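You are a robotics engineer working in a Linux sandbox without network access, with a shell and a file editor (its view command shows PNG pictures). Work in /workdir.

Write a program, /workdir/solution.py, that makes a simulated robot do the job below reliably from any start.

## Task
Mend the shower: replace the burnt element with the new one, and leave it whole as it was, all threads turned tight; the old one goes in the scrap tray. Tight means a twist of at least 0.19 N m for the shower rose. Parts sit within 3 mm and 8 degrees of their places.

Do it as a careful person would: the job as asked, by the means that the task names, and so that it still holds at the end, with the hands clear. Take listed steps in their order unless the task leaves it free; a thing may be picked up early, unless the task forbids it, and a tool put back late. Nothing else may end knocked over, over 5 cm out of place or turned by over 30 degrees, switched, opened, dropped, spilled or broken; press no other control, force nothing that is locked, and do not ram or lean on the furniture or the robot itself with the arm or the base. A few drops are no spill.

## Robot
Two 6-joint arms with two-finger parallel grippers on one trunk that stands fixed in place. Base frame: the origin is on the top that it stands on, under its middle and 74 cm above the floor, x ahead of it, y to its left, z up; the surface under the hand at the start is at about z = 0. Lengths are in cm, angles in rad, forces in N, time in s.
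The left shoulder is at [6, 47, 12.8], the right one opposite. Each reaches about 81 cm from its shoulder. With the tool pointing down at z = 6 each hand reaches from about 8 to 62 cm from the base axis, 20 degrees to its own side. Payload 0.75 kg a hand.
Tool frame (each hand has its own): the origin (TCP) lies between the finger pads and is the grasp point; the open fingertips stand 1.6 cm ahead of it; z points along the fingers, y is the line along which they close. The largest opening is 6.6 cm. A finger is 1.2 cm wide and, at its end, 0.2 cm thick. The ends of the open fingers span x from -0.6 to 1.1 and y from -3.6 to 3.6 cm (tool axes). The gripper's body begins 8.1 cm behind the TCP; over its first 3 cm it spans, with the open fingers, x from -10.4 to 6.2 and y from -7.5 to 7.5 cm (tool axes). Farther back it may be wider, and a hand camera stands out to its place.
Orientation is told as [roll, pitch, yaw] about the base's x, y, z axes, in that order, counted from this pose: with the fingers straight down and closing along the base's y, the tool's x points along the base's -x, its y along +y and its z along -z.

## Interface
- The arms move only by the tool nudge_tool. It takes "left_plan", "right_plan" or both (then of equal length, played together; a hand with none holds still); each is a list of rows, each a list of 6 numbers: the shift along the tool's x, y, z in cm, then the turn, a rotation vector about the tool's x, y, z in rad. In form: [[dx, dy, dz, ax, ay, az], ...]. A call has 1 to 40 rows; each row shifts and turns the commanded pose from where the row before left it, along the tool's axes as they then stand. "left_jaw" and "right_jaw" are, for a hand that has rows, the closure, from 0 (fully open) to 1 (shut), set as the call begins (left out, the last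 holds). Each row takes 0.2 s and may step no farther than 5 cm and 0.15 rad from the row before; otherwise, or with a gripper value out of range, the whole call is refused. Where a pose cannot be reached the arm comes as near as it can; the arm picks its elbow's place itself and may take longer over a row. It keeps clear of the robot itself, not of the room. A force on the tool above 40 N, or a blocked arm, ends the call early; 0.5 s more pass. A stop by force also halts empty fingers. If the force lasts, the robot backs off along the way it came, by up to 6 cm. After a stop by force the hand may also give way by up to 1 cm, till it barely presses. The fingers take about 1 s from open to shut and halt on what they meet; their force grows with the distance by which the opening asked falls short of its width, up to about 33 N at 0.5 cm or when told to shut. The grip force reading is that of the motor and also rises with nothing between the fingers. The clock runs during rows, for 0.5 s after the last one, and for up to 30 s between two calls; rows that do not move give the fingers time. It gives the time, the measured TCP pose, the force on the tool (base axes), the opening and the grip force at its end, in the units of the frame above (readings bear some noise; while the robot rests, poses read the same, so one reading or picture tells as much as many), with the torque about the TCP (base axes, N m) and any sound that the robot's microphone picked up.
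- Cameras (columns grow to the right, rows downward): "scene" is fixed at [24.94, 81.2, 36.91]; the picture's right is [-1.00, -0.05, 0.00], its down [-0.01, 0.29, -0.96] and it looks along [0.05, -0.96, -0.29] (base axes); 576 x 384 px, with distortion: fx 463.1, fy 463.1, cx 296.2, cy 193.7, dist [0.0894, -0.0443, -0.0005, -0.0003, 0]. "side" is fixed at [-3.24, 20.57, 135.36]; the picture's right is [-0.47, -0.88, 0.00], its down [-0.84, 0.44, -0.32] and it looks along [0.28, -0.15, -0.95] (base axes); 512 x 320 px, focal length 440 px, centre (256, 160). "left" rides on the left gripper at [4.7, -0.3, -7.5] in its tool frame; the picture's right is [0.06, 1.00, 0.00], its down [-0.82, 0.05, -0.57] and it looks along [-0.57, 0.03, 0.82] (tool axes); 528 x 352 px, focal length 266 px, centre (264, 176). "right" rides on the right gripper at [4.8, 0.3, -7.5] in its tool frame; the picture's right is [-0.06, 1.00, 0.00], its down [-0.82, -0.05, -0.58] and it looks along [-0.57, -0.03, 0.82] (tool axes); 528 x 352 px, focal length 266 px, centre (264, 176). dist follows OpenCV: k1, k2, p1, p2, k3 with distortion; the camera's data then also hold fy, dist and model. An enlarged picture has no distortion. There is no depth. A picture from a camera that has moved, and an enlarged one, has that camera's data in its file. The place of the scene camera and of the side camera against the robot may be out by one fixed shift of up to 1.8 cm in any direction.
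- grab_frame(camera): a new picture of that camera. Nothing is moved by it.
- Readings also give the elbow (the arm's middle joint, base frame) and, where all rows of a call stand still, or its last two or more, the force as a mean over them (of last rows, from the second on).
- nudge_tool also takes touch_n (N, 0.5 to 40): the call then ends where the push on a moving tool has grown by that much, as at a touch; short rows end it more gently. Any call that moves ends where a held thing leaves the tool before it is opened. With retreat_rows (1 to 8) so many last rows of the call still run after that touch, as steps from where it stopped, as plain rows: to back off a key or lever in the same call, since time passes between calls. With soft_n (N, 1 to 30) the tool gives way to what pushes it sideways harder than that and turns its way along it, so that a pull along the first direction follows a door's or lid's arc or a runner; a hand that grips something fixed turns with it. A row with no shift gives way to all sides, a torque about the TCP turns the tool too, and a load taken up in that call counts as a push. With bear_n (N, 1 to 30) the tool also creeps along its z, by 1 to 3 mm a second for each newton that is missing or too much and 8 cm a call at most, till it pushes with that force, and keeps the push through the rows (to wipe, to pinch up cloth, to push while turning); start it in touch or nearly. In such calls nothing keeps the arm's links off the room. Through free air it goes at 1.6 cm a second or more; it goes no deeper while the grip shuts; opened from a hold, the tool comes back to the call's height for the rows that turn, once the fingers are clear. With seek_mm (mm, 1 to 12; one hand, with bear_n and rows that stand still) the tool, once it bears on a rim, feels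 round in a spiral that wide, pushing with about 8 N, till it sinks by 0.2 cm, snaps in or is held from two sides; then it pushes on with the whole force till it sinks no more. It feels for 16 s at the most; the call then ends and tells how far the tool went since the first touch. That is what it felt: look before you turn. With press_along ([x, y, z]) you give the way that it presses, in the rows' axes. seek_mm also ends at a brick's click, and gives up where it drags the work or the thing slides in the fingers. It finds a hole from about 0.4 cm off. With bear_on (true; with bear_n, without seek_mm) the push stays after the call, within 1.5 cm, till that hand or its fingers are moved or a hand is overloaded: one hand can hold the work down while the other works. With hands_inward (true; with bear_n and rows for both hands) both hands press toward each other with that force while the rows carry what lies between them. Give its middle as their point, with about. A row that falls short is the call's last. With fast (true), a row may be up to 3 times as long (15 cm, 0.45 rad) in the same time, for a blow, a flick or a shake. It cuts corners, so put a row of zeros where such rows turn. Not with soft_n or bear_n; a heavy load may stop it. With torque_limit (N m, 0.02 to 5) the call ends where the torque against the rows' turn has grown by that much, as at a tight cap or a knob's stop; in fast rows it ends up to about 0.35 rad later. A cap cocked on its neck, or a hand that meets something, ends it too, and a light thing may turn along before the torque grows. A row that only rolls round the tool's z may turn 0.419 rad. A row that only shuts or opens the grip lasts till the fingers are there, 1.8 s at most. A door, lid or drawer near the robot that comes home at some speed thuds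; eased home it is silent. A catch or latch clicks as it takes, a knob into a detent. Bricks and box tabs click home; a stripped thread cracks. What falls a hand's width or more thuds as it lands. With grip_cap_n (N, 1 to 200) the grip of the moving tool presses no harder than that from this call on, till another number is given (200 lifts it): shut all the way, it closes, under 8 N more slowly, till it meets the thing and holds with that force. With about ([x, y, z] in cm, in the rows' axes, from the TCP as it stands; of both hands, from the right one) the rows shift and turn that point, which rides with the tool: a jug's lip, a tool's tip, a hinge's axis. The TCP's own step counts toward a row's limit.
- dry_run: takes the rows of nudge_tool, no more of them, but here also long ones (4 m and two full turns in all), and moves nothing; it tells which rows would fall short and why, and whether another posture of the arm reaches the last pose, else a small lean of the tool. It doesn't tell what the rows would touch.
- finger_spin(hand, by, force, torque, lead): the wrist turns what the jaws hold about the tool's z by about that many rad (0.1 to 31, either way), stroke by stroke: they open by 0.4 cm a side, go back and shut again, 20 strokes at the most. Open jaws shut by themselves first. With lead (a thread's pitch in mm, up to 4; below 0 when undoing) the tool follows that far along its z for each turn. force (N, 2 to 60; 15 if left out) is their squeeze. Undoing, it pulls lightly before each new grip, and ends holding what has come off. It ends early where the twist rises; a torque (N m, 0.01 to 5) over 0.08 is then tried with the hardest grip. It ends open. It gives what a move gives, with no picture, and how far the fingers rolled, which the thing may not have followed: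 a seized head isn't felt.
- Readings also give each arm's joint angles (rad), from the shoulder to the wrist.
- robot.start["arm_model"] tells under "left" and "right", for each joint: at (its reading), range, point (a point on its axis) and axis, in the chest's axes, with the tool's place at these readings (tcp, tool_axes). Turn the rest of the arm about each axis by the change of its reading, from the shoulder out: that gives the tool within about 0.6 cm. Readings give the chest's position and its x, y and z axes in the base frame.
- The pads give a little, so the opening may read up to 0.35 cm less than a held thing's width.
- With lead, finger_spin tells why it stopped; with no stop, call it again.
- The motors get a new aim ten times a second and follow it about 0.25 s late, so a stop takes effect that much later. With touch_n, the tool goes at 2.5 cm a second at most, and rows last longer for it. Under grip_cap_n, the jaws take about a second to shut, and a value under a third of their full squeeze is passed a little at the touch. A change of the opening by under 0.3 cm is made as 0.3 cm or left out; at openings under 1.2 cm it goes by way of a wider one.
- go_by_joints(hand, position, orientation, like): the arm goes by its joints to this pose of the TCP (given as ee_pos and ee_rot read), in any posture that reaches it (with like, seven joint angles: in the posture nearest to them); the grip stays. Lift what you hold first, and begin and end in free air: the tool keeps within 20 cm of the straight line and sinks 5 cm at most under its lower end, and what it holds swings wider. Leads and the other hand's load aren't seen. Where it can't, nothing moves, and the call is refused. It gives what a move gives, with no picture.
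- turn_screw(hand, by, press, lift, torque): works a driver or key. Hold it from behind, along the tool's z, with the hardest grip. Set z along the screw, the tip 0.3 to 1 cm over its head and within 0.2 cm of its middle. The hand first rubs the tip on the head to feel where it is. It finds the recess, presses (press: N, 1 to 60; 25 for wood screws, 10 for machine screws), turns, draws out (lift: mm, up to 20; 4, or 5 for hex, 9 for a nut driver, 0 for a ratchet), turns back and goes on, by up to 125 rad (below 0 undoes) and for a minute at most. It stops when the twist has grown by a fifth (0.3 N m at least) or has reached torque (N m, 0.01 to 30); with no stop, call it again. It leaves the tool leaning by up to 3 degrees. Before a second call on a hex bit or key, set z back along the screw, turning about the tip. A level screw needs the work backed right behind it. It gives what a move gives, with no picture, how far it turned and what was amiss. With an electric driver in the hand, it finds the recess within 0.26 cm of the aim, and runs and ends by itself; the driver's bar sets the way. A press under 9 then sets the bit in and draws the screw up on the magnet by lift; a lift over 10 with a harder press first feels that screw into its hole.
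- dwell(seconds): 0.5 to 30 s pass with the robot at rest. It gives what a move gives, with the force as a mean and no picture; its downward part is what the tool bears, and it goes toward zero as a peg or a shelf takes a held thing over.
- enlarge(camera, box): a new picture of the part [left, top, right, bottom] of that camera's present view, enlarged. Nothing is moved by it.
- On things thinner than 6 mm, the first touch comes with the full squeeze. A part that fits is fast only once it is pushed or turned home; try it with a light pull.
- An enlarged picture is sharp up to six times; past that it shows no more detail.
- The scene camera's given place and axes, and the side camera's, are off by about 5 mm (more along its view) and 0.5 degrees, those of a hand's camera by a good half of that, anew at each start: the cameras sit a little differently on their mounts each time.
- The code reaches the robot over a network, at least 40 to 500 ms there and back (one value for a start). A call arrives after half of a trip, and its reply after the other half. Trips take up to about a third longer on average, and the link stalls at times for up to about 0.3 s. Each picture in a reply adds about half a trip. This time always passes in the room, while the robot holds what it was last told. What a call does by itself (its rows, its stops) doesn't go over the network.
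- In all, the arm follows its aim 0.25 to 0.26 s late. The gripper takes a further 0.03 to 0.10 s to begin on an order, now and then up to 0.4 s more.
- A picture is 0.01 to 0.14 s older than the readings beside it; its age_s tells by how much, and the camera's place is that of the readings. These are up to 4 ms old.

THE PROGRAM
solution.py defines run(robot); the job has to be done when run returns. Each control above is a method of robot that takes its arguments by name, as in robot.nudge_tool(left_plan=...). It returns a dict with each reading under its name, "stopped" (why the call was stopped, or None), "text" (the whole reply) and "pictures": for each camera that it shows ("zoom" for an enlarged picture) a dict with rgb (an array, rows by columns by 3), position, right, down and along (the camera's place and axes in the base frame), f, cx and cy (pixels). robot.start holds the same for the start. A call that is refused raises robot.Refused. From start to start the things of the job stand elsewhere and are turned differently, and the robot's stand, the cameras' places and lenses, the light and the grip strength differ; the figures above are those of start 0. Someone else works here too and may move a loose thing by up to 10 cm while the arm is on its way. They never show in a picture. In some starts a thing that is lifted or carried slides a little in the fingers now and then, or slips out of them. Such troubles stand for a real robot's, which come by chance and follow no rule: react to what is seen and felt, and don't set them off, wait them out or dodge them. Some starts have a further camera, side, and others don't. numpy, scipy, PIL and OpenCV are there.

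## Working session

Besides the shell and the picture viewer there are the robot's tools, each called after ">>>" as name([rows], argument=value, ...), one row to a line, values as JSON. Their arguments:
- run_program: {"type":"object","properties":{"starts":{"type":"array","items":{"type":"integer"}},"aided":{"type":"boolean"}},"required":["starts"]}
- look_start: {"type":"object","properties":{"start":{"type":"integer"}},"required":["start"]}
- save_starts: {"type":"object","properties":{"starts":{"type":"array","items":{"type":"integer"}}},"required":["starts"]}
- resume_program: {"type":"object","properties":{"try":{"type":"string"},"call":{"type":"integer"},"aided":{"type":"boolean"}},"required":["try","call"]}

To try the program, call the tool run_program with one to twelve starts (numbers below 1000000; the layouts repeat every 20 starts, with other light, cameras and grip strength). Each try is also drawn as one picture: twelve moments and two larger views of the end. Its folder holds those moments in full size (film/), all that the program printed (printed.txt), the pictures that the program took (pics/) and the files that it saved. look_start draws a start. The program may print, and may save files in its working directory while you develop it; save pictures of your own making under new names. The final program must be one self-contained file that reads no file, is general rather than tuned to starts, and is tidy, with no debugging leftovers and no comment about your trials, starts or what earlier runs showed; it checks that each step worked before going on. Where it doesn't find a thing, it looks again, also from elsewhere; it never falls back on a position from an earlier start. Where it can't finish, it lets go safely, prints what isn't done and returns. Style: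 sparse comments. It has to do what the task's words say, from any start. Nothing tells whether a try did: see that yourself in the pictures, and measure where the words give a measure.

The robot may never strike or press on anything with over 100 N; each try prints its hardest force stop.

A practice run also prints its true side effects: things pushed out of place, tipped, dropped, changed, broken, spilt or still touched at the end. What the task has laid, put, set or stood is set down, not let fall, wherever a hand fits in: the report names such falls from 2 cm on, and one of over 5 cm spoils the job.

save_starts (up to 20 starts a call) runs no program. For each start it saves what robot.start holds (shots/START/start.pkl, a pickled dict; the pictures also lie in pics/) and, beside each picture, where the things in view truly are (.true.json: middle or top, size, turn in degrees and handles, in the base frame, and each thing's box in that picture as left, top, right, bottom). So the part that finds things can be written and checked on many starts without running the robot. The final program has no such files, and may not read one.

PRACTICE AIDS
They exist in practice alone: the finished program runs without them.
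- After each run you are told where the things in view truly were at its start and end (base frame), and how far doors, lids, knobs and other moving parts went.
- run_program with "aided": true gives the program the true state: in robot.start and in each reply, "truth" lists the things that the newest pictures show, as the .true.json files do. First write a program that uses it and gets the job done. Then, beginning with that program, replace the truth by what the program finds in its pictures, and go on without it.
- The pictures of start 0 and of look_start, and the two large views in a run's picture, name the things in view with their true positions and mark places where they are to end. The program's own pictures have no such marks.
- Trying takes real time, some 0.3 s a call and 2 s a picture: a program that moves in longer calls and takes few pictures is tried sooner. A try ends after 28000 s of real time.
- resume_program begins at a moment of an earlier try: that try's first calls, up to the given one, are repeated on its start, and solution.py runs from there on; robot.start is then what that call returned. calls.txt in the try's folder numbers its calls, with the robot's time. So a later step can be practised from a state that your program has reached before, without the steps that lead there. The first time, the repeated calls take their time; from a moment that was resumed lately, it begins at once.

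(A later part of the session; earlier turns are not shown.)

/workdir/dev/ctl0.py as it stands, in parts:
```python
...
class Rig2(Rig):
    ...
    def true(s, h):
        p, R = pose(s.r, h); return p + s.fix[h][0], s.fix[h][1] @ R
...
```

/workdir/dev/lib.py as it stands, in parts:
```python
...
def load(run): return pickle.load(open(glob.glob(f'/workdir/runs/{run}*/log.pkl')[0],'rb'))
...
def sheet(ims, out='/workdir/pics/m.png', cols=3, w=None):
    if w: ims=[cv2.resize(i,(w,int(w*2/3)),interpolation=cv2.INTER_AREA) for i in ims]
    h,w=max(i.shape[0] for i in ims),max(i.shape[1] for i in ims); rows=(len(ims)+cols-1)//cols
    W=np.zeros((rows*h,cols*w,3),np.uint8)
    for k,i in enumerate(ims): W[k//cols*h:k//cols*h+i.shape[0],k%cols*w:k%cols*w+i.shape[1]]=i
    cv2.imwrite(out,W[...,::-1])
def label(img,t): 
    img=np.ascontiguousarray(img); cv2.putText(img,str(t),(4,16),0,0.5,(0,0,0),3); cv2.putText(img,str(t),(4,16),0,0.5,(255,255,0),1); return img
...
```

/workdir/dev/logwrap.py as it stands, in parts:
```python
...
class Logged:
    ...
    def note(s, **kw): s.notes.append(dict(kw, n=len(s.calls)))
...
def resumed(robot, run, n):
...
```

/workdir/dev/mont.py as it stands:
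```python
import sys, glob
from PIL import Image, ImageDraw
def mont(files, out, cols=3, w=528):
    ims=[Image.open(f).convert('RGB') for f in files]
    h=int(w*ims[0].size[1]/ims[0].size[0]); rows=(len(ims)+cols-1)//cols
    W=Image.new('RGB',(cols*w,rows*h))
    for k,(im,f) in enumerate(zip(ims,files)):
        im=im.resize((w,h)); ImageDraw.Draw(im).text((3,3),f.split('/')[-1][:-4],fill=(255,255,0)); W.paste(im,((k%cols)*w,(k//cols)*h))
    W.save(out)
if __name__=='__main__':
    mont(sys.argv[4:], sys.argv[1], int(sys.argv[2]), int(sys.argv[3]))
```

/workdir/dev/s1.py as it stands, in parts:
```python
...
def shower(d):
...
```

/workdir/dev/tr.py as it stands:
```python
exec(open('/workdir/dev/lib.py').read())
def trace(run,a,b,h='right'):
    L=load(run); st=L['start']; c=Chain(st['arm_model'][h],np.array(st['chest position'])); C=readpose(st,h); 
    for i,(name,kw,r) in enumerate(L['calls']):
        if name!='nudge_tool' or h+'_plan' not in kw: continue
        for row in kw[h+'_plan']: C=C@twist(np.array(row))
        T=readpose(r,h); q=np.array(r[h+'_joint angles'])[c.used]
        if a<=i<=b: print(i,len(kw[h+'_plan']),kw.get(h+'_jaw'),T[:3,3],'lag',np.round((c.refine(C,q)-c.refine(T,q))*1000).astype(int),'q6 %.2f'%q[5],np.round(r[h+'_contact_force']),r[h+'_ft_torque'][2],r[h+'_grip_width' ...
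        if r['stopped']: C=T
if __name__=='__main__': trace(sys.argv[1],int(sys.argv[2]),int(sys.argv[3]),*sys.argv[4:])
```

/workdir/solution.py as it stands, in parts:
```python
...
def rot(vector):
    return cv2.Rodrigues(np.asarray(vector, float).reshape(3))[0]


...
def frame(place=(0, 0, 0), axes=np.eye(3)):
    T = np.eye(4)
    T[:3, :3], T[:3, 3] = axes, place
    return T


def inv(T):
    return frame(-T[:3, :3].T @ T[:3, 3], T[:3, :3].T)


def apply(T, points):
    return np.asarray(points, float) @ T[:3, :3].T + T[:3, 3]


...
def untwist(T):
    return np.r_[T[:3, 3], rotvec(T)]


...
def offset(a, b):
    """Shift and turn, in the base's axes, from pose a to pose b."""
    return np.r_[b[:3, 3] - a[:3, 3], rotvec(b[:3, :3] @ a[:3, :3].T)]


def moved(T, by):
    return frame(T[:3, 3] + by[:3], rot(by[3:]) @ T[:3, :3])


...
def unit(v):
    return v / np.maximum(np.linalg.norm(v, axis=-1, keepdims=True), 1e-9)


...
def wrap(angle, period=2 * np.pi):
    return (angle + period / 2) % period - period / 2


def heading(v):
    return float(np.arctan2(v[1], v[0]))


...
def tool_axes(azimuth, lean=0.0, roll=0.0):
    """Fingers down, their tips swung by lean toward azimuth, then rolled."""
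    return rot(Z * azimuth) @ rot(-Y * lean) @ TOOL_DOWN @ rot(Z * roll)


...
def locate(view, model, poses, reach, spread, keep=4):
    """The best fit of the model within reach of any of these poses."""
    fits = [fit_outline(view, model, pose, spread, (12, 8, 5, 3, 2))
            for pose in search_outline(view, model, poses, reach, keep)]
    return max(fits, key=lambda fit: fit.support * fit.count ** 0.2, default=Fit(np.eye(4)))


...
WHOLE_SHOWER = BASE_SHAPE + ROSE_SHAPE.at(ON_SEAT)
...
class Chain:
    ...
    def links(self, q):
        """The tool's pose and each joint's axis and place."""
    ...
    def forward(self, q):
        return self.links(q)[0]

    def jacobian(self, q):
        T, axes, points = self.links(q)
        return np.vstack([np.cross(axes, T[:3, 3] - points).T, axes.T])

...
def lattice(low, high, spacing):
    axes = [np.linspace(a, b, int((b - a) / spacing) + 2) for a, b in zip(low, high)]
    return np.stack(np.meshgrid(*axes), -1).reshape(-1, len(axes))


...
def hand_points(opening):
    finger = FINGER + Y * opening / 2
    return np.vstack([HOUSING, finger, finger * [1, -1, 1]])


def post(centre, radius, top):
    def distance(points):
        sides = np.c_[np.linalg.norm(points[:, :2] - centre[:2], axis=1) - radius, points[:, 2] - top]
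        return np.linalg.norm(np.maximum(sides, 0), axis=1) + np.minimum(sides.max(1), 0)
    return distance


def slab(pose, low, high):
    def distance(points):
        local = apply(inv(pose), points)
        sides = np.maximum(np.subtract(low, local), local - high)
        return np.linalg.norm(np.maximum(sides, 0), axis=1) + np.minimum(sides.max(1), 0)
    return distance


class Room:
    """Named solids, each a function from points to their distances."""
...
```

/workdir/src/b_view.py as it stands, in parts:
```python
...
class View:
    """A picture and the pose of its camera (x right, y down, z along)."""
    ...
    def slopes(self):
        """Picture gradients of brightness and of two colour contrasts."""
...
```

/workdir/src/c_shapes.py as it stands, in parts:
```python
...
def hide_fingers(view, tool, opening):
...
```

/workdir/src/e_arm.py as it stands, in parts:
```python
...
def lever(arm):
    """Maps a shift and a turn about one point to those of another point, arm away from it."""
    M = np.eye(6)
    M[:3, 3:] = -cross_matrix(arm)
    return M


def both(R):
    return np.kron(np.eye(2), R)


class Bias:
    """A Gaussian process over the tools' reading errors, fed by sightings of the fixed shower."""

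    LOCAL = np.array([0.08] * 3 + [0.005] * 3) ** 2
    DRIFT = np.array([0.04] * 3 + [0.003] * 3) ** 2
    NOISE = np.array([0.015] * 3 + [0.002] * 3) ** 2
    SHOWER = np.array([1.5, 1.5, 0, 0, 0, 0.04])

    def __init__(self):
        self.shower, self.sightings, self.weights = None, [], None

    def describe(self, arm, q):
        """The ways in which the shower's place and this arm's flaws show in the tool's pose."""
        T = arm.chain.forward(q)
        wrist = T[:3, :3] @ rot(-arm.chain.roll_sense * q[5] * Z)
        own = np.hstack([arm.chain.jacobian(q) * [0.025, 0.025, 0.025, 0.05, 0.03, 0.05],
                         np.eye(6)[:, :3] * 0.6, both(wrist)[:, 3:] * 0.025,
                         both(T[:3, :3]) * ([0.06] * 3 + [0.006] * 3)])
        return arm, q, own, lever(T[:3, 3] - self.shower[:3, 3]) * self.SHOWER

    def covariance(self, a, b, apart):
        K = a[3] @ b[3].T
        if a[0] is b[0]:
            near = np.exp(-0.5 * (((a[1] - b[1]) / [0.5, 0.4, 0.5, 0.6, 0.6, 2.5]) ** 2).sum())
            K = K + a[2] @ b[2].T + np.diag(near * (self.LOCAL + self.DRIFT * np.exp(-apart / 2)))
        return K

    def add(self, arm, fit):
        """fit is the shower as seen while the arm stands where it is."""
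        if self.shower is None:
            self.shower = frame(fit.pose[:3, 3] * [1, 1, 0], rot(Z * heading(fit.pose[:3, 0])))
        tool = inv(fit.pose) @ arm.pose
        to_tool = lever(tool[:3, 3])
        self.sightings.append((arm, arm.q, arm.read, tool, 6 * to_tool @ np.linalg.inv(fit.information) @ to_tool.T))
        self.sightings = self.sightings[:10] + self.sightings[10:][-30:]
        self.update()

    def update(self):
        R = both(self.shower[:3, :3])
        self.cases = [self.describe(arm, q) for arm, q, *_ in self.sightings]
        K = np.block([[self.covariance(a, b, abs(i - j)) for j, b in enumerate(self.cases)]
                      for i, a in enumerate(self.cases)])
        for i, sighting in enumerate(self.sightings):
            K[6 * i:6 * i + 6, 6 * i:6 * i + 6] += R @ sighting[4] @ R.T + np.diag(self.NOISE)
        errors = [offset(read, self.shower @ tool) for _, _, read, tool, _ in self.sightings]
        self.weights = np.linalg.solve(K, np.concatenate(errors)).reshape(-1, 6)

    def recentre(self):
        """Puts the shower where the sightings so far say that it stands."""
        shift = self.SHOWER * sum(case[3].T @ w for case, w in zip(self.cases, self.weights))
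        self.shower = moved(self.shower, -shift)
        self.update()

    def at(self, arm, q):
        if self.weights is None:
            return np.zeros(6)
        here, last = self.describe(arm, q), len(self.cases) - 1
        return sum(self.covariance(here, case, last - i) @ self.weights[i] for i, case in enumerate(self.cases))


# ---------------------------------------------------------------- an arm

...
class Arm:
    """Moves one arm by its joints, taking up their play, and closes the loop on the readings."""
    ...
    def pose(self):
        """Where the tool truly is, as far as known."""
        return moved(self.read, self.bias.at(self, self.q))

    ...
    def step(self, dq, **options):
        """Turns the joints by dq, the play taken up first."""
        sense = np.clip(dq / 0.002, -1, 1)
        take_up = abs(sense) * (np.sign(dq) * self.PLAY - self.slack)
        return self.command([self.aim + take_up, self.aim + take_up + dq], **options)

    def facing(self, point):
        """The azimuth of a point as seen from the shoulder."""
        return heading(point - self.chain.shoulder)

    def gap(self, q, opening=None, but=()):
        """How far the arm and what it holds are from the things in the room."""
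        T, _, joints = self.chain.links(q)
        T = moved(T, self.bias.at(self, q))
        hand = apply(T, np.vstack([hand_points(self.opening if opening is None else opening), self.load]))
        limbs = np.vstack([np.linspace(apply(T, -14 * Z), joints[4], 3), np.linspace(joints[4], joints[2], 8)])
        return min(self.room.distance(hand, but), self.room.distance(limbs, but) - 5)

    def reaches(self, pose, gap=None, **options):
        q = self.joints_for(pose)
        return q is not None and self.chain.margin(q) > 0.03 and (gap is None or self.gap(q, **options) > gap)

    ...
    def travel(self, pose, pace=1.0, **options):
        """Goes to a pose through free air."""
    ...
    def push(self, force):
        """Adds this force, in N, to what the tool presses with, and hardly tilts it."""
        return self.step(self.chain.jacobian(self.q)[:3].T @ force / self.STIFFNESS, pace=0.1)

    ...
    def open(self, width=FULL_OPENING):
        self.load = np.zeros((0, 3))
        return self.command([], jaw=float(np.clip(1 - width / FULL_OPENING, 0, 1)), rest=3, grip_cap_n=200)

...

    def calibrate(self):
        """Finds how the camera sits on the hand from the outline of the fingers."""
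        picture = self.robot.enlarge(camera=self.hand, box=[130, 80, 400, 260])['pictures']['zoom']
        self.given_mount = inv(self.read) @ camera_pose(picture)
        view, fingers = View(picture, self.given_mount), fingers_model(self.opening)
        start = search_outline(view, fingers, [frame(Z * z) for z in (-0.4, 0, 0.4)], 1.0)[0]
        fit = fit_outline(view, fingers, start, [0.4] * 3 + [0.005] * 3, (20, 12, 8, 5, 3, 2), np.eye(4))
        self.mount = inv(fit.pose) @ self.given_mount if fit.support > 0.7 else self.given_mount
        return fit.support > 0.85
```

>>> resume_program(try="018_start0", call=64, aided=true)

```text
start 0: the program ran to its end; ended at 302 s after 101 calls; force stops 0; side effects: shower rose is still touched; picture: runs/021_start0/film.png
truly, at the start (base frame, cm): new element middle [22.0, -1.0, 1.0], turned 143.0 degrees; shower rose middle [36.5, -10.0, 11.1], turned -90.0 degrees; shower scrap top [36.5, 23.0, 0.4], turned -90.0 degrees; slotted block middle [35.0, 7.0, 0.8], turned -90.0 degrees; scrap tray middle [36.5, 23.0, 1.5], turned -90.0 degrees; shower leaflet middle [62.1, -23.1, 13.3], turned -100.0 degrees
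truly, at the end (base frame, cm): new element middle [22.0, -1.0, 1.0], turned 143.0 degrees; heating cup middle [36.5, -10.0, 10.7], turned -91.0 degrees; shower rose middle [36.7, -9.8, 13.9], turned 70.0 degrees; shower scrap top [36.5, 23.0, 0.4], turned -90.0 degrees; slotted block middle [35.0, 7.0, 0.8], turned -90.0 degrees; shower leaflet middle [62.1, -23.1, 13.3], turned -100.0 degrees; scrap tray middle [36.5, 23.0, 1.5], turned -90.0 degrees
 w 5.32  
== (0.3, 0) 0 over z 1.20 rim [ 0.28 -0.08] q6 -2.71 F [-13 -17  -8] Tz -0.03 w 5.32  
p1 z 0.26 rim [0.14 0.03] q6 -2.71 F [ 0 -1  6] Tz 0.01 w 5.32  
p2 z -0.09 rim [ 0.02 -0.07] q6 -2.71 F [0 0 8] Tz 0.04 w 5.32  
p3 z -0.09 rim [ 0.03 -0.06] q6 -2.71 F [-5 -7  3] Tz 0.02 w 5.32  
('fwd', 0) z -0.14 rim [ 0.12 -0.15] q6 -1.82 F [ 0 -3  7] Tz 0.14 w 5.32  
('fwd', 1) z -0.21 rim [ 0.06 -0.22] q6 -0.92 F [ 5  4 15] Tz 0.06 w 5.32  
('fwd', 2) z -0.25 rim [-0.04 -0.17] q6 -0.02 F [-12 -17   1] Tz 0.08 w 5.32  
back z -0.16 rim [ 0.07 -0.08] q6 -2.95 F [-3 -6 -5] Tz 0.0 w 5.31  
pull z 0.39 rim [0.31 0.  ] q6 -2.95 F [ 9 10 -1] Tz -0.03 w 5.31  
== (0, -0.45) 0 over z 1.24 rim [-0.   -0.42] q6 -2.71 F [-11 -14  -5] Tz -0.04 w 5.31  
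p1 z 0.21 rim [-0.05 -0.35] q6 -2.71 F [4 4 6] Tz -0.04 w 5.31  
p2 z 0.05 rim [-0.17 -0.28] q6 -2.71 F [-4 -5  1] Tz 0.0 w 5.31  
p3 z -0.02 rim [-0.22 -0.26] q6 -2.71 F [ 6  9 11] Tz -0.03 w 5.32  
('fwd', 0) z -0.02 rim [-0.25 -0.15] q6 -1.82 F [6 8 7] Tz 0.07 w 5.31  
('fwd', 1) z -0.22 rim [-0.01 -0.21] q6 -0.92 F [2 3 2] Tz 0.11 w 5.31  
('fwd', 2) z -0.24 rim [-0.09 -0.19] q6 -0.03 F [-5 -4 -3] Tz 0.09 w 5.31  
back z -0.17 rim [ 0.01 -0.13] q6 -2.95 F [ 3  1 -1] Tz -0.03 w 5.31  
pull z 0.11 rim [ 0.09 -0.1 ] q6 -2.96 F [-3 -3 -9] Tz -0.01 w 5.31  
== (0, 0) 0.04 over z 1.49 rim [-0.06 -0.1 ] q6 -2.72 F [-11 -16  -7] Tz 0.06 w 5.31  
p1 z 0.11 rim [-0.08 -0.1 ] q6 -2.72 F [2 1 3] Tz -0.02 w 5.31  
p2 z -0.05 rim [-0.17 -0.16] q6 -2.71 F [-2 -2  4] Tz 0.03 w 5.31  
p3 z -0.10 rim [-0.14 -0.09] q6 -2.71 F [10 12 16] Tz -0.04 w 5.31  
('fwd', 0) z -0.31 rim [ 0.02 -0.2 ] q6 -1.82 F [3 3 2] Tz 0.05 w 5.33  
('fwd', 1) z -0.36 rim [-0.01 -0.21] q6 -0.92 F [4 3 6] Tz 0.12 w 5.31  
('fwd', 2) z -0.38 rim [-0.06 -0.2 ] q6 -0.02 F [-6 -7 -3] Tz 0.11 w 5.32  
back z -0.31 rim [-0.05 -0.11] q6 -2.94 F [5 6 5] Tz -0.08 w 5.32  
pull z 0.02 rim [ 0.04 -0.08] q6 -2.95 F [-1  0 -8] Tz 0.01 w 5.32  
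== (0, 0) 0.08 over z 1.13 rim [ 0.09 -0.1 ] q6 -2.73 F [14 18  4] Tz -0.03 w 5.32  
p1 z 0.45 rim [-0.17 -0.12] q6 -2.73 F [3 3 4] Tz 0.01 w 5.32  
p2 z 0.29 rim [-0.28 -0.09] q6 -2.73 F [5 5 5] Tz 0.03 w 5.32  
p3 z 0.23 rim [-0.33 -0.08] q6 -2.73 F [13 15 16] Tz 0.04 w 5.32  
('fwd', 0) z 0.22 rim [-0.38 -0.61] q6 -2.35 F [2 1 2] Tz -0.09 w 5.32 and): the torque grew by the amount asked; th 
back z 0.34 rim [-0.29 -0.69] q6 -2.95 F [ 3  2 -3] Tz -0.02 w 5.32  
pull z 1.48 rim [-0.04 -0.35] q6 -2.95 F [ 0 -1 -9] Tz 0.03 w 5.32
```

```bash
cd /workdir && cut -c1-150 runs/021_start0/printed.txt | head -22
```

```text
start [36.9  -9.77 14.98] tilt [ 0.061 -0.049] q6 -2.70 lag [-1 -9  6  6 -7 -3] F [-1 -1  0] Tz -0.03 w 5.36  
== (0, 0.2) 0 over z 1.19 rim [0.04 0.26] q6 -2.70 F [ -9 -14  -6] Tz 0.04 w 5.36  
p1 z 0.40 rim [0.07 0.23] q6 -2.70 F [-5 -2  5] Tz 0.0 w 5.36  
p2 z 0.08 rim [0.05 0.03] q6 -2.70 F [ 2  0 10] Tz 0.05 w 5.35  
p3 z -0.02 rim [ 0.04 -0.11] q6 -2.70 F [ 4  4 13] Tz -0.02 w 5.33  
('fwd', 0) z -0.08 rim [ 0.07 -0.13] q6 -1.81 F [ 2  0 15] Tz 0.06 w 5.33  
('fwd', 1) z -0.13 rim [ 0.01 -0.18] q6 -0.91 F [ -5 -10   8] Tz 0.1 w 5.33  
('fwd', 2) z -0.19 rim [-0.06 -0.11] q6 -0.01 F [ 3  0 12] Tz 0.01 w 5.33  
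back z -0.07 rim [ 0.04 -0.03] q6 -2.95 F [-4 -5 -2] Tz 0.0 w 5.32  
pull z 0.16 rim [ 0.13 -0.01] q6 -2.96 F [-6 -6 -9] Tz 0.03 w 5.32  
== (0.3, 0) 0 over z 1.20 rim [ 0.28 -0.08] q6 -2.71 F [-13 -17  -8] Tz -0.03 w 5.32  
p1 z 0.26 rim [0.14 0.03] q6 -2.71 F [ 0 -1  6] Tz 0.01 w 5.32  
p2 z -0.09 rim [ 0.02 -0.07] q6 -2.71 F [0 0 8] Tz 0.04 w 5.32  
p3 z -0.09 rim [ 0.03 -0.06] q6 -2.71 F [-5 -7  3] Tz 0.02 w 5.32  
('fwd', 0) z -0.14 rim [ 0.12 -0.15] q6 -1.82 F [ 0 -3  7] Tz 0.14 w 5.32  
('fwd', 1) z -0.21 rim [ 0.06 -0.22] q6 -0.92 F [ 5  4 15] Tz 0.06 w 5.32  
('fwd', 2) z -0.25 rim [-0.04 -0.17] q6 -0.02 F [-12 -17   1] Tz 0.08 w 5.32  
back z -0.16 rim [ 0.07 -0.08] q6 -2.95 F [-3 -6 -5] Tz 0.0 w 5.31  
pull z 0.39 rim [0.31 0.  ] q6 -2.95 F [ 9 10 -1] Tz -0.03 w 5.31  
== (0, -0.45) 0 over z 1.24 rim [-0.   -0.42] q6 -2.71 F [-11 -14  -5] Tz -0.04 w 5.31  
p1 z 0.21 rim [-0.05 -0.35] q6 -2.71 F [4 4 6] Tz -0.04 w 5.31  
p2 z 0.05 rim [-0.17 -0.28] q6 -2.71 F [-4 -5  1] Tz 0.0 w 5.31  
```

```bash
cd /workdir
python - <<'E'
import json,glob,numpy as np
for s in range(20):
    T={}
    for f in glob.glob(f'/workdir/shots/{s}/**/*.true.json',recursive=True):
        for t in json.load(open(f))['things']: T[t['name']]=t
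    g=lambda n:(T[n]['centre'][:2],T[n]['yaw']) if n in T else None
    lf=T.get('shower leaflet'); e=''
    if lf:
        a=np.radians(lf['yaw']); u=np.array([np.cos(a),np.sin(a)]); v=np.array([-u[1],u[0]]); c=np.array(lf['centre'][:2])-v*lf['size'][1]/2
        e=(np.round(c-u*21).tolist(),np.round(c+u*21).tolist())
    print(s,g('shower rose')[0],'el',g('new element'),'leaf',e)
E
python -c "
import pickle,numpy as np
s=pickle.load(open('/workdir/shots/0/start.pkl','rb')); print(np.array(s['arm_model']['right']['range']).round(2).tolist())"
```

```text
0 [36.5, -10.0] el ([22.0, -1.0], 143.0) leaf ([56.0, -1.0], [49.0, -42.0])
1 [26.5, -10.0] el ([33.7, 2.2], -113.0) leaf ([41.0, 18.0], [47.0, -24.0])
2 [36.5, -15.0] el ([21.1, -10.2], 51.0) leaf ([55.0, -1.0], [57.0, -43.0])
3 [36.5, -5.0] el ([19.6, 2.2], -38.0) leaf ([58.0, 24.0], [52.0, -18.0])
4 [36.5, -15.0] el ([29.3, -6.2], 88.0) leaf ([56.0, 11.0], [52.0, -31.0])
5 [26.5, -15.0] el ([37.8, 3.8], 161.0) leaf ([45.0, 9.0], [47.0, -33.0])
6 [36.5, -15.0] el ([20.6, -7.5], 35.0) leaf ([57.0, -1.0], [47.0, -42.0])
7 [36.5, -15.0] el ([42.3, 4.9], -92.0) leaf ([54.0, 10.0], [51.0, -32.0])
8 [36.5, -15.0] el ([45.8, 1.1], 77.0) leaf ([56.0, 1.0], [52.0, -41.0])
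9 [36.5, -15.0] el ([35.0, -5.0], 99.0) leaf ([52.0, 0.0], [55.0, -41.0])
10 [31.5, -10.0] el ([16.1, -8.9], 127.0) leaf ([50.0, 8.0], [44.0, -34.0])
11 [36.5, -15.0] el ([17.3, -9.3], 96.0) leaf ([56.0, 5.0], [53.0, -36.0])
12 [36.5, -10.0] el ([26.9, 2.0], 38.0) leaf ([58.0, 9.0], [50.0, -33.0])
13 [36.5, -15.0] el ([25.4, 0.1], 127.0) leaf ([53.0, 15.0], [56.0, -27.0])
14 [26.5, -5.0] el ([12.2, -5.7], 169.0) leaf ([46.0, 19.0], [46.0, -23.0])
15 [36.5, -15.0] el ([48.3, 6.3], -73.0) leaf ([53.0, 6.0], [57.0, -35.0])
16 [36.5, -15.0] el ([34.4, -5.5], 100.0) leaf ([56.0, 3.0], [58.0, -39.0])
17 [36.5, -10.0] el ([25.1, -4.9], -112.0) leaf ([56.0, 1.0], [50.0, -41.0])
18 [36.5, -15.0] el ([23.5, -14.0], 56.0) leaf ([55.0, -5.0], [57.0, -47.0])
19 [36.5, -5.0] el ([29.1, 1.4], -1.0) leaf ([50.0, 22.0], [54.0, -20.0])
[[-3.05, 3.05], [-1.82, 1.22], [0.0, 0.0], [0.03, 3.11], [-3.05, 3.05], [-1.83, 2.2], [-3.05, 3.05]]
```

```bash
cd /workdir && python - <<'E'
s=open('src/e_arm.py').read()
a=s.index("class Bias:"); b=s.index("# ---------------------------------------------------------------- an arm")
s=s[:a]+'''class Bias:
    """A Gaussian process over the tools' reading errors, fed by sightings of the fixed shower."""

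    LOCAL = np.array([0.08] * 3 + [0.005] * 3) ** 2
    DRIFT = np.array([0.05] * 3 + [0.003] * 3) ** 2
    NOISE = np.array([0.015] * 3 + [0.002] * 3) ** 2
    SHOWER = np.array([1.5, 1.5, 0, 0, 0, 0.04])

    def __init__(self):
        self.shower, self.sightings, self.weights = None, [], None

    def effects(self, arm, q):
        """How the shower's place and each arm's flaws show in this tool's pose."""
        T = arm.chain.forward(q)
        wrist = T[:3, :3] @ rot(-arm.chain.roll_sense * q[5] * Z)
        own = np.hstack([arm.chain.jacobian(q) * [0.025, 0.025, 0.025, 0.05, 0.03, 0.05],
                         np.eye(6)[:, :3] * 0.6, both(wrist)[:, 3:] * 0.025,
                         both(T[:3, :3]) * ([0.06] * 3 + [0.006] * 3)])
        return np.hstack([lever(T[:3, 3] - self.shower[:3, 3]) * self.SHOWER,
                          own * (arm.hand == 'left'), own * (arm.hand == 'right')])

    def kinship(self, arm, q, number):
        """Covariance with each sighting of what the flaws leave unexplained."""
        near = np.exp(-0.5 * (((self.postures - q) / [0.5, 0.4, 0.5, 0.6, 0.6, 2.5]) ** 2).sum(1))
        recent = np.exp(-abs(np.arange(len(near)) - number) / 2)
        return (near * (self.hands == arm.hand))[:, None] * (self.LOCAL + self.DRIFT * recent[:, None])

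    def add(self, arm, fit):
        """fit is the shower as seen while the arm stands where it is."""
        if self.shower is None:
            self.shower = frame(fit.pose[:3, 3] * [1, 1, 0], rot(Z * heading(fit.pose[:3, 0])))
        tool = inv(fit.pose) @ arm.pose
        to_tool = lever(tool[:3, 3])
        self.sightings.append((arm, arm.q, arm.read, tool, 6 * to_tool @ np.linalg.inv(fit.information) @ to_tool.T))
        self.sightings = self.sightings[:12] + self.sightings[12:][-30:]
        self.update()

    def update(self):
        arms, postures, reads, tools, doubts = zip(*self.sightings)
        self.hands, self.postures = np.array([arm.hand for arm in arms]), np.array(postures)
        R, effects = both(self.shower[:3, :3]), np.vstack(list(map(self.effects, arms, postures)))
        K = effects @ effects.T
        for i, (arm, q, doubt) in enumerate(zip(arms, postures, doubts)):
            K[6 * i:6 * i + 6] += np.hstack([np.diag(k) for k in self.kinship(arm, q, i)])
            K[6 * i:6 * i + 6, 6 * i:6 * i + 6] += R @ doubt @ R.T + np.diag(self.NOISE)
        errors = [offset(read, self.shower @ tool) for read, tool in zip(reads, tools)]
        self.weights = np.linalg.solve(K, np.concatenate(errors)).reshape(-1, 6)
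        self.flaws = effects.T @ self.weights.ravel()

    def recentre(self):
        """Puts the shower where the sightings so far say that it stands."""
        self.shower = moved(self.shower, -self.SHOWER * self.flaws[:6])
        self.update()

    def at(self, arm, q):
        if self.weights is None:
            return np.zeros(6)
        local = self.kinship(arm, q, len(self.weights) - 1) * self.weights
        return self.effects(arm, q) @ self.flaws + local.sum(0)


'''+s[b:]
s=s.replace('''    def gap(self, q, opening=None, but=()):
        """How far the arm and what it holds are from the things in the room."""
        T, _, joints = self.chain.links(q)
        T = moved(T, self.bias.at(self, q))
        hand = apply(T, np.vstack([hand_points(self.opening if opening is None else opening), self.load]))
        limbs = np.vstack([np.linspace(apply(T, -14 * Z), joints[4], 3), np.linspace(joints[4], joints[2], 8)])
        return min(self.room.distance(hand, but), self.room.distance(limbs, but) - 5)
''','''    def body(self, q, opening):
        """Points on the hand and its load, and along the middle of the wrist and forearm."""
        T, _, joints = self.chain.links(q)
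        T = moved(T, self.bias.at(self, q))
        limbs = np.vstack([np.linspace(apply(T, -14 * Z), joints[4], 3), np.linspace(joints[4], joints[2], 8)])
        return apply(T, np.vstack([hand_points(opening), self.load])), limbs

    def gap(self, q, opening=None, but=()):
        """How far the arm and what it holds are from the things in the room."""
        hand, limbs = self.body(q, self.opening if opening is None else opening)
        but = (self.hand, *but)
        return min(self.room.distance(hand, but), self.room.distance(limbs, but) - 5)

    def stand(self):
        """Enters the arm, as it stands, among the things that the other one avoids."""
        tree = cKDTree(np.vstack(self.body(self.q, self.opening)))
        self.room.solids[self.hand] = lambda points: tree.query(points)[0] - 5
''')
s=s.replace('''    def calibrate(self):''','''    def vantage(self, target, distance, azimuth, tilt):
        """A pose from which the camera sees the target past the fingers, about as asked."""
        swing = wrap(self.facing(target) - azimuth)
        changes = lattice((0, -3, -1), (4, 3, 2), 1.01)
        for turn, steeper, farther in sorted(changes, key=lambda c: abs(c) @ [1, 1.1, 1.3]):
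            axes = tool_axes(azimuth + swing * turn / 4, tilt - 0.3 + 0.15 * steeper)
            place = target - axes @ (self.mount[:3, 3] + distance * (1 + 0.12 * farther) * unit(Z - 0.31 * X))
            if self.reaches(frame(place, axes), 2.5):
                return frame(place, axes)
        return None

    def calibrate(self):''')
open('src/e_arm.py','w').write(s)
E
python -c "
exec(open('dev/lib.py').read()); print(np.unique(lattice((0, -3, -1), (4, 3, 2), 1.01)[:,1]))"
cat > dev/x5.py <<'E'
def truth(robot,name): return [t for t in robot.start['truth'] if t['name']==name][0]
def explore(robot):
    bias,room=Bias(),Room(); L,R=(Arm(robot,h,bias,room) for h in ('left','right'))
    def look(a,tag,pts=None,**k):
        v=a.look(pts); robot.note(tag=tag,pose=v.pose,tool=a.pose,opening=float(a.opening),S=bias.shower,hand=a.hand,**k); return v
    def sight(a,shape,tag):
        v=look(a,tag); S0=frame(S) if bias.shower is None else bias.shower; n=sum(s[0] is a for s in bias.sightings)
        f=locate(v,shape,[S0],5 if n==0 else 1.5,[1,1,1,.06,.06,.06] if n<3 else [.3,.3,.3,.015,.015,.015]); print(tag,a.hand,round(f.support,2),f.count,offset(S0,f.pose))
        if f.support>.5: bias.add(a,f); bias.recentre()
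    S=np.array(truth(robot,'shower rose')['centre'])*[1,1,0]
    room.solids['unknown']=slab(np.eye(4),(8,-40,0),(70,40,15)); room.solids['leaflet']=slab(frame((41,0,0),rot(Y*0.63)),(0,-50,-20),(30,50,33))
    R.stand(); L.travel(frame((18,30,22),tool_axes(-.9))); L.stand(); look(L,'home'); R.travel(frame((24,-32,22),tool_axes(.6))); look(R,'home'); print('cal',L.calibrate(),R.calibrate())
    def visit(a,target,d,az,tilt):
        P=a.vantage(np.array(target,float),d,az,tilt)
        if P is None: print('no vantage',target); return False
        a.travel(P); return True
    visit(R,(31,-10,6),32,.6,.55); sight(R,WHOLE_SHOWER,'first')
    del room.solids['unknown']
    def solids():
        S=bias.shower[:3,3]
        room.solids.update(body=post(S,5.1,15),board=slab(frame(S),(-6.3,-7.5,0),(16,7.5,2.1)),pipe=slab(frame(S),(0,-3,0),(16,3,6.5)),
        leaflet=slab(frame(S+(15,0,0),rot(Y*0.63)),(0,-40,-20),(30,40,33)),low=slab(np.eye(4),(8,-40,0),(70,40,4)))
        return S.copy()
    S=solids()
    for az,tilt,d in [(1.2,.7,27),(0,.7,27),(.3,.4,24),(.9,1.0,23)]:
        if visit(R,S+(1,0,7),d,az,tilt): sight(R,WHOLE_SHOWER,'whole')
    S=solids()
    for t in [(17,-20),(30,-25),(43,-25),(17,-2)]:
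        if visit(R,(*t,0),33,0,.3): look(R,'sweep')
    R.travel(frame((24,-32,22),tool_axes(.6))); R.stand()
    for az,tilt,d in [(0,.8,32),(.35,1.0,27),(-.3,1.05,25)]:
        if visit(L,S+(0,0,7),d,L.facing(S)+az,tilt): sight(L,WHOLE_SHOWER,'whole')
    for t in [(19,12),(31,12),(44,10)]:
        if visit(L,(*t,0),33,0,.3): look(L,'sweep')
    print(untwist(bias.shower))
E
cat src/*.py dev/logwrap.py dev/x5.py > solution.py
```

```text
[-3. -2. -1.  0.  1.  2.  3.]
```

>>> run_program(starts=[4,14,15,25], aided=true)

```text
start 4: the program ran to its end; ended at 48 s after 37 calls; force stops 0; side effects: none; picture: runs/022_start4/film.png
truly, at the start (base frame, cm): new element middle [29.3, -6.2, 1.0], turned 88.0 degrees; shower rose middle [36.5, -15.0, 11.1], turned -90.0 degrees; shower scrap top [36.5, 18.0, 0.4], turned -90.0 degrees; slotted block middle [35.0, 2.0, 0.8], turned -90.0 degrees; shower leaflet middle [63.3, -10.7, 13.3], turned -95.0 degrees; scrap tray middle [36.5, 18.0, 1.5], turned -90.0 degrees
truly, at the end (base frame, cm): new element middle [29.3, -6.2, 1.0], turned 88.0 degrees; shower rose middle [36.5, -15.0, 11.1], turned -90.0 degrees; shower scrap top [36.5, 18.0, 0.4], turned -90.0 degrees; scrap tray middle [36.5, 18.0, 1.5], turned -90.0 degrees; slotted block middle [35.0, 2.0, 0.8], turned -90.0 degrees; shower leaflet middle [63.3, -10.7, 13.3], turned -95.0 degrees
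cal True True
first right 0.97 174 [-1.991  0.591 -0.678  0.029  0.057 -0.001]
whole right 0.95 194 [ 0.235  0.176  0.259  0.01  -0.005 -0.007]
whole right 0.94 172 [ 0.003 -0.279 -0.098 -0.005  0.003 -0.003]
whole right 0.89 178 [ 0.025 -0.011 -0.052 -0.     0.001  0.002]
whole right 0.84 184 [-0.003 -0.018 -0.008  0.    -0.    -0.005]
whole left 0.9 225 [-1.053 -0.39   1.001 -0.044  0.008  0.036]
whole left 0.85 196 [-0.05   0.165 -0.049  0.    -0.005  0.002]
whole left 0.84 175 [ 0.104  0.032  0.068 -0.008 -0.001  0.008]
[ 36.503 -15.062  -0.      0.      0.      0.004]

start 14: the program ran to its end; ended at 56 s after 37 calls; force stops 0; side effects: none; picture: runs/022_start14/film.png
truly, at the start (base frame, cm): new element middle [12.2, -5.7, 1.0], turned 169.0 degrees; shower rose middle [26.5, -5.0, 11.1], turned -90.0 degrees; shower scrap top [26.5, 28.0, 0.4], turned -90.0 degrees; slotted block middle [25.0, 12.0, 0.8], turned -90.0 degrees; scrap tray middle [26.5, 28.0, 1.5], turned -90.0 degrees; shower leaflet middle [55.5, -1.6, 13.3], turned -90.0 degrees
truly, at the end (base frame, cm): new element middle [12.2, -5.7, 1.0], turned 169.0 degrees; shower rose middle [26.5, -5.0, 11.1], turned -90.0 degrees; shower scrap top [26.5, 28.0, 0.4], turned -90.0 degrees; shower leaflet middle [55.5, -1.6, 13.3], turned -90.0 degrees; slotted block middle [25.0, 12.0, 0.8], turned -90.0 degrees; scrap tray middle [26.5, 28.0, 1.5], turned -90.0 degrees
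cal True False
first right 0.9 189 [-3.022 -0.779  0.583  0.005  0.055  0.016]
whole right 0.94 191 [ 0.888 -0.434  0.055  0.007 -0.007 -0.011]
whole right 0.96 165 [ 0.323 -0.018  0.235 -0.013 -0.008 -0.006]
whole right 0.87 175 [-0.168  0.354  0.67  -0.007  0.     0.007]
whole right 0.85 184 [ 0.457 -0.411 -0.511  0.004 -0.002 -0.004]
whole left 0.92 209 [ 0.559  2.386 -0.098  0.04  -0.042 -0.024]
whole left 0.9 199 [ 0.186 -0.231  0.301 -0.002 -0.006  0.003]
whole left 0.93 176 [-0.217 -0.16  -0.017 -0.019 -0.003  0.013]
[26.658 -5.854  0.     0.     0.    -0.018]

start 15: the program ran to its end; ended at 48 s after 37 calls; force stops 0; side effects: none; picture: runs/022_start15/film.png
truly, at the start (base frame, cm): new element middle [48.3, 6.3, 1.0], turned -73.0 degrees; shower rose middle [36.5, -15.0, 11.1], turned -90.0 degrees; shower scrap top [36.5, 18.0, 0.4], turned -90.0 degrees; slotted block middle [35.0, 2.0, 0.8], turned -90.0 degrees; scrap tray middle [36.5, 18.0, 1.5], turned -90.0 degrees; shower leaflet middle [64.8, -13.6, 13.3], turned -85.0 degrees
truly, at the end (base frame, cm): new element middle [48.3, 6.3, 1.0], turned -73.0 degrees; shower rose middle [36.5, -15.0, 11.1], turned -90.0 degrees; shower scrap top [36.5, 18.0, 0.4], turned -90.0 degrees; scrap tray middle [36.5, 18.0, 1.5], turned -90.0 degrees; slotted block middle [35.0, 2.0, 0.8], turned -90.0 degrees; shower leaflet middle [64.8, -13.6, 13.3], turned -85.0 degrees
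cal True True
first right 0.95 171 [ 0.395  1.124  0.558  0.017 -0.029  0.006]
whole right 0.94 191 [ 0.408 -0.022  0.223  0.009 -0.004 -0.005]
whole right 0.91 171 [-0.037 -0.114  0.008 -0.004 -0.002  0.   ]
whole right 0.88 169 [ 0.054 -0.002 -0.031  0.001  0.002 -0.001]
whole right 0.89 182 [-0.026  0.026 -0.005  0.002 -0.002  0.002]
whole left 0.92 215 [ 0.002  0.583 -0.512  0.032 -0.022 -0.08 ]
whole left 0.85 193 [ 0.687  0.643 -0.289  0.018 -0.003  0.008]
whole left 0.89 183 [ 0.048 -0.124  0.102 -0.012 -0.004  0.004]
[ 36.422 -15.162   0.      0.      0.     -0.01 ]

start 25: the program ran to its end; ended at 45 s after 37 calls; force stops 0; side effects: none; picture: runs/022_start25/film.png
truly, at the start (base frame, cm): new element middle [37.8, 3.8, 1.0], turned 161.0 degrees; shower rose middle [26.5, -15.0, 11.1], turned -90.0 degrees; shower scrap top [26.5, 18.0, 0.4], turned -90.0 degrees; slotted block middle [25.0, 2.0, 0.8], turned -90.0 degrees; scrap tray middle [26.5, 18.0, 1.5], turned -90.0 degrees; shower leaflet middle [55.6, -11.2, 13.3], turned -86.0 degrees
truly, at the end (base frame, cm): new element middle [37.8, 3.8, 1.0], turned 161.0 degrees; shower rose middle [26.5, -15.0, 11.1], turned -90.0 degrees; shower scrap top [26.5, 18.0, 0.4], turned -90.0 degrees; scrap tray middle [26.5, 18.0, 1.5], turned -90.0 degrees; slotted block middle [25.0, 2.0, 0.8], turned -90.0 degrees; shower leaflet middle [55.6, -11.2, 13.3], turned -86.0 degrees
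cal True True
first right 0.87 158 [ 0.933 -0.188  0.565 -0.015 -0.025  0.051]
whole right 0.92 193 [-0.296  0.12  -0.008  0.005 -0.011  0.   ]
whole right 0.92 171 [-0.083 -0.1   -0.083 -0.004  0.001 -0.   ]
whole right 0.87 173 [ 0.068 -0.004 -0.143 -0.     0.002  0.   ]
whole right 0.84 182 [ 0.013  0.071  0.098  0.004 -0.003 -0.005]
whole left 0.95 226 [ 0.938 -1.233  0.844 -0.016 -0.045 -0.01 ]
whole left 0.9 203 [-0.259 -0.308  0.158 -0.004 -0.006 -0.003]
whole left 0.82 175 [-0.165 -0.137 -0.073 -0.004  0.002  0.001]
[ 26.377 -14.876   0.      0.      0.      0.002]
```

```bash
cd /workdir && cat >> dev/lib.py <<'E'
def noted_views(L,*tags):
    V=[]
    for n in L['notes']:
        if n.get('tag') in tags:
            name,kw,r=L['calls'][n['n']-1]; pic=list(r['pictures'].values())[0]
            v=View(pic,n['pose']); hide_fingers(v,n['tool'],n.get('opening',6.59)); v.n=n; V.append(v)
    return V
E
cat > dev/m1.py <<'E'
exec(open('/workdir/dev/lib.py').read())
def tint(view):
    r,g,b=cv2.split(view.log); return cv2.merge([r-g,b-g])
def bare(view,ref):
    gx,gy=view.slopes(); steep=np.sqrt((gx**2+gy**2).sum(-1))
    labels,n=ndimage.label((steep<0.022)&~view.hidden)
    idx=np.arange(n+1); t=tint(view)
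    means=np.c_[[ndimage.mean(t[...,k],labels,idx) for k in (0,1)]].T
    size=np.bincount(labels.ravel()); good=(np.linalg.norm(means-ref,axis=1)<.09)&(size>60); good[0]=False
    return good[labels]&(np.linalg.norm(t-ref,axis=-1)<.2),steep
ims=[]
for run in ['022_start4','022_start14','022_start15','022_start25']:
    L=load(run+'/../'+run); ref={}
    for v in noted_views(L,'home'):
        ref[v.n['hand']]=np.median(tint(v)[:100].reshape(-1,2),0)
    print(ref)
    V=noted_views(L,'sweep')
    for v in [V[k] for k in (1,3,5,6)]:
        m,s=bare(v,ref[v.n['hand']]); print(np.percentile(s[m],[50,90,99]))
        im=v.rgb.copy(); im[m]=im[m]//2+np.uint8([0,0,110]); ims.append(im)
sheet(ims,cols=4,w=440)
E
python dev/m1.py; python dev/mont.py pics/m2.png 4 400 $(ls runs/022_start14/pics/*zoom.png runs/022_start14/pics/00[1-9]_{left,right}.png | head -4)
```

```text
{'left': array([-0.158, -0.062], dtype=float32), 'right': array([-0.136, -0.055], dtype=float32)}
[0.008 0.013 0.02 ]
[0.008 0.014 0.02 ]
[0.012 0.018 0.021]
[0.012 0.018 0.021]
{'left': array([-0.096, -0.135], dtype=float32), 'right': array([-0.067, -0.126], dtype=float32)}
[0.01  0.016 0.021]
[0.01  0.016 0.021]
[0.009 0.016 0.021]
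[0.009 0.016 0.021]
{'left': array([-0.144, -0.132], dtype=float32), 'right': array([-0.084, -0.149], dtype=float32)}
[0.007 0.013 0.02 ]
[0.008 0.013 0.019]
[0.009 0.015 0.021]
[0.01  0.017 0.021]
{'left': array([-0.176, -0.092], dtype=float32), 'right': array([-0.159, -0.099], dtype=float32)}
[0.01  0.016 0.021]
[0.011 0.017 0.021]
[0.013 0.019 0.022]
[0.013 0.019 0.022]
```

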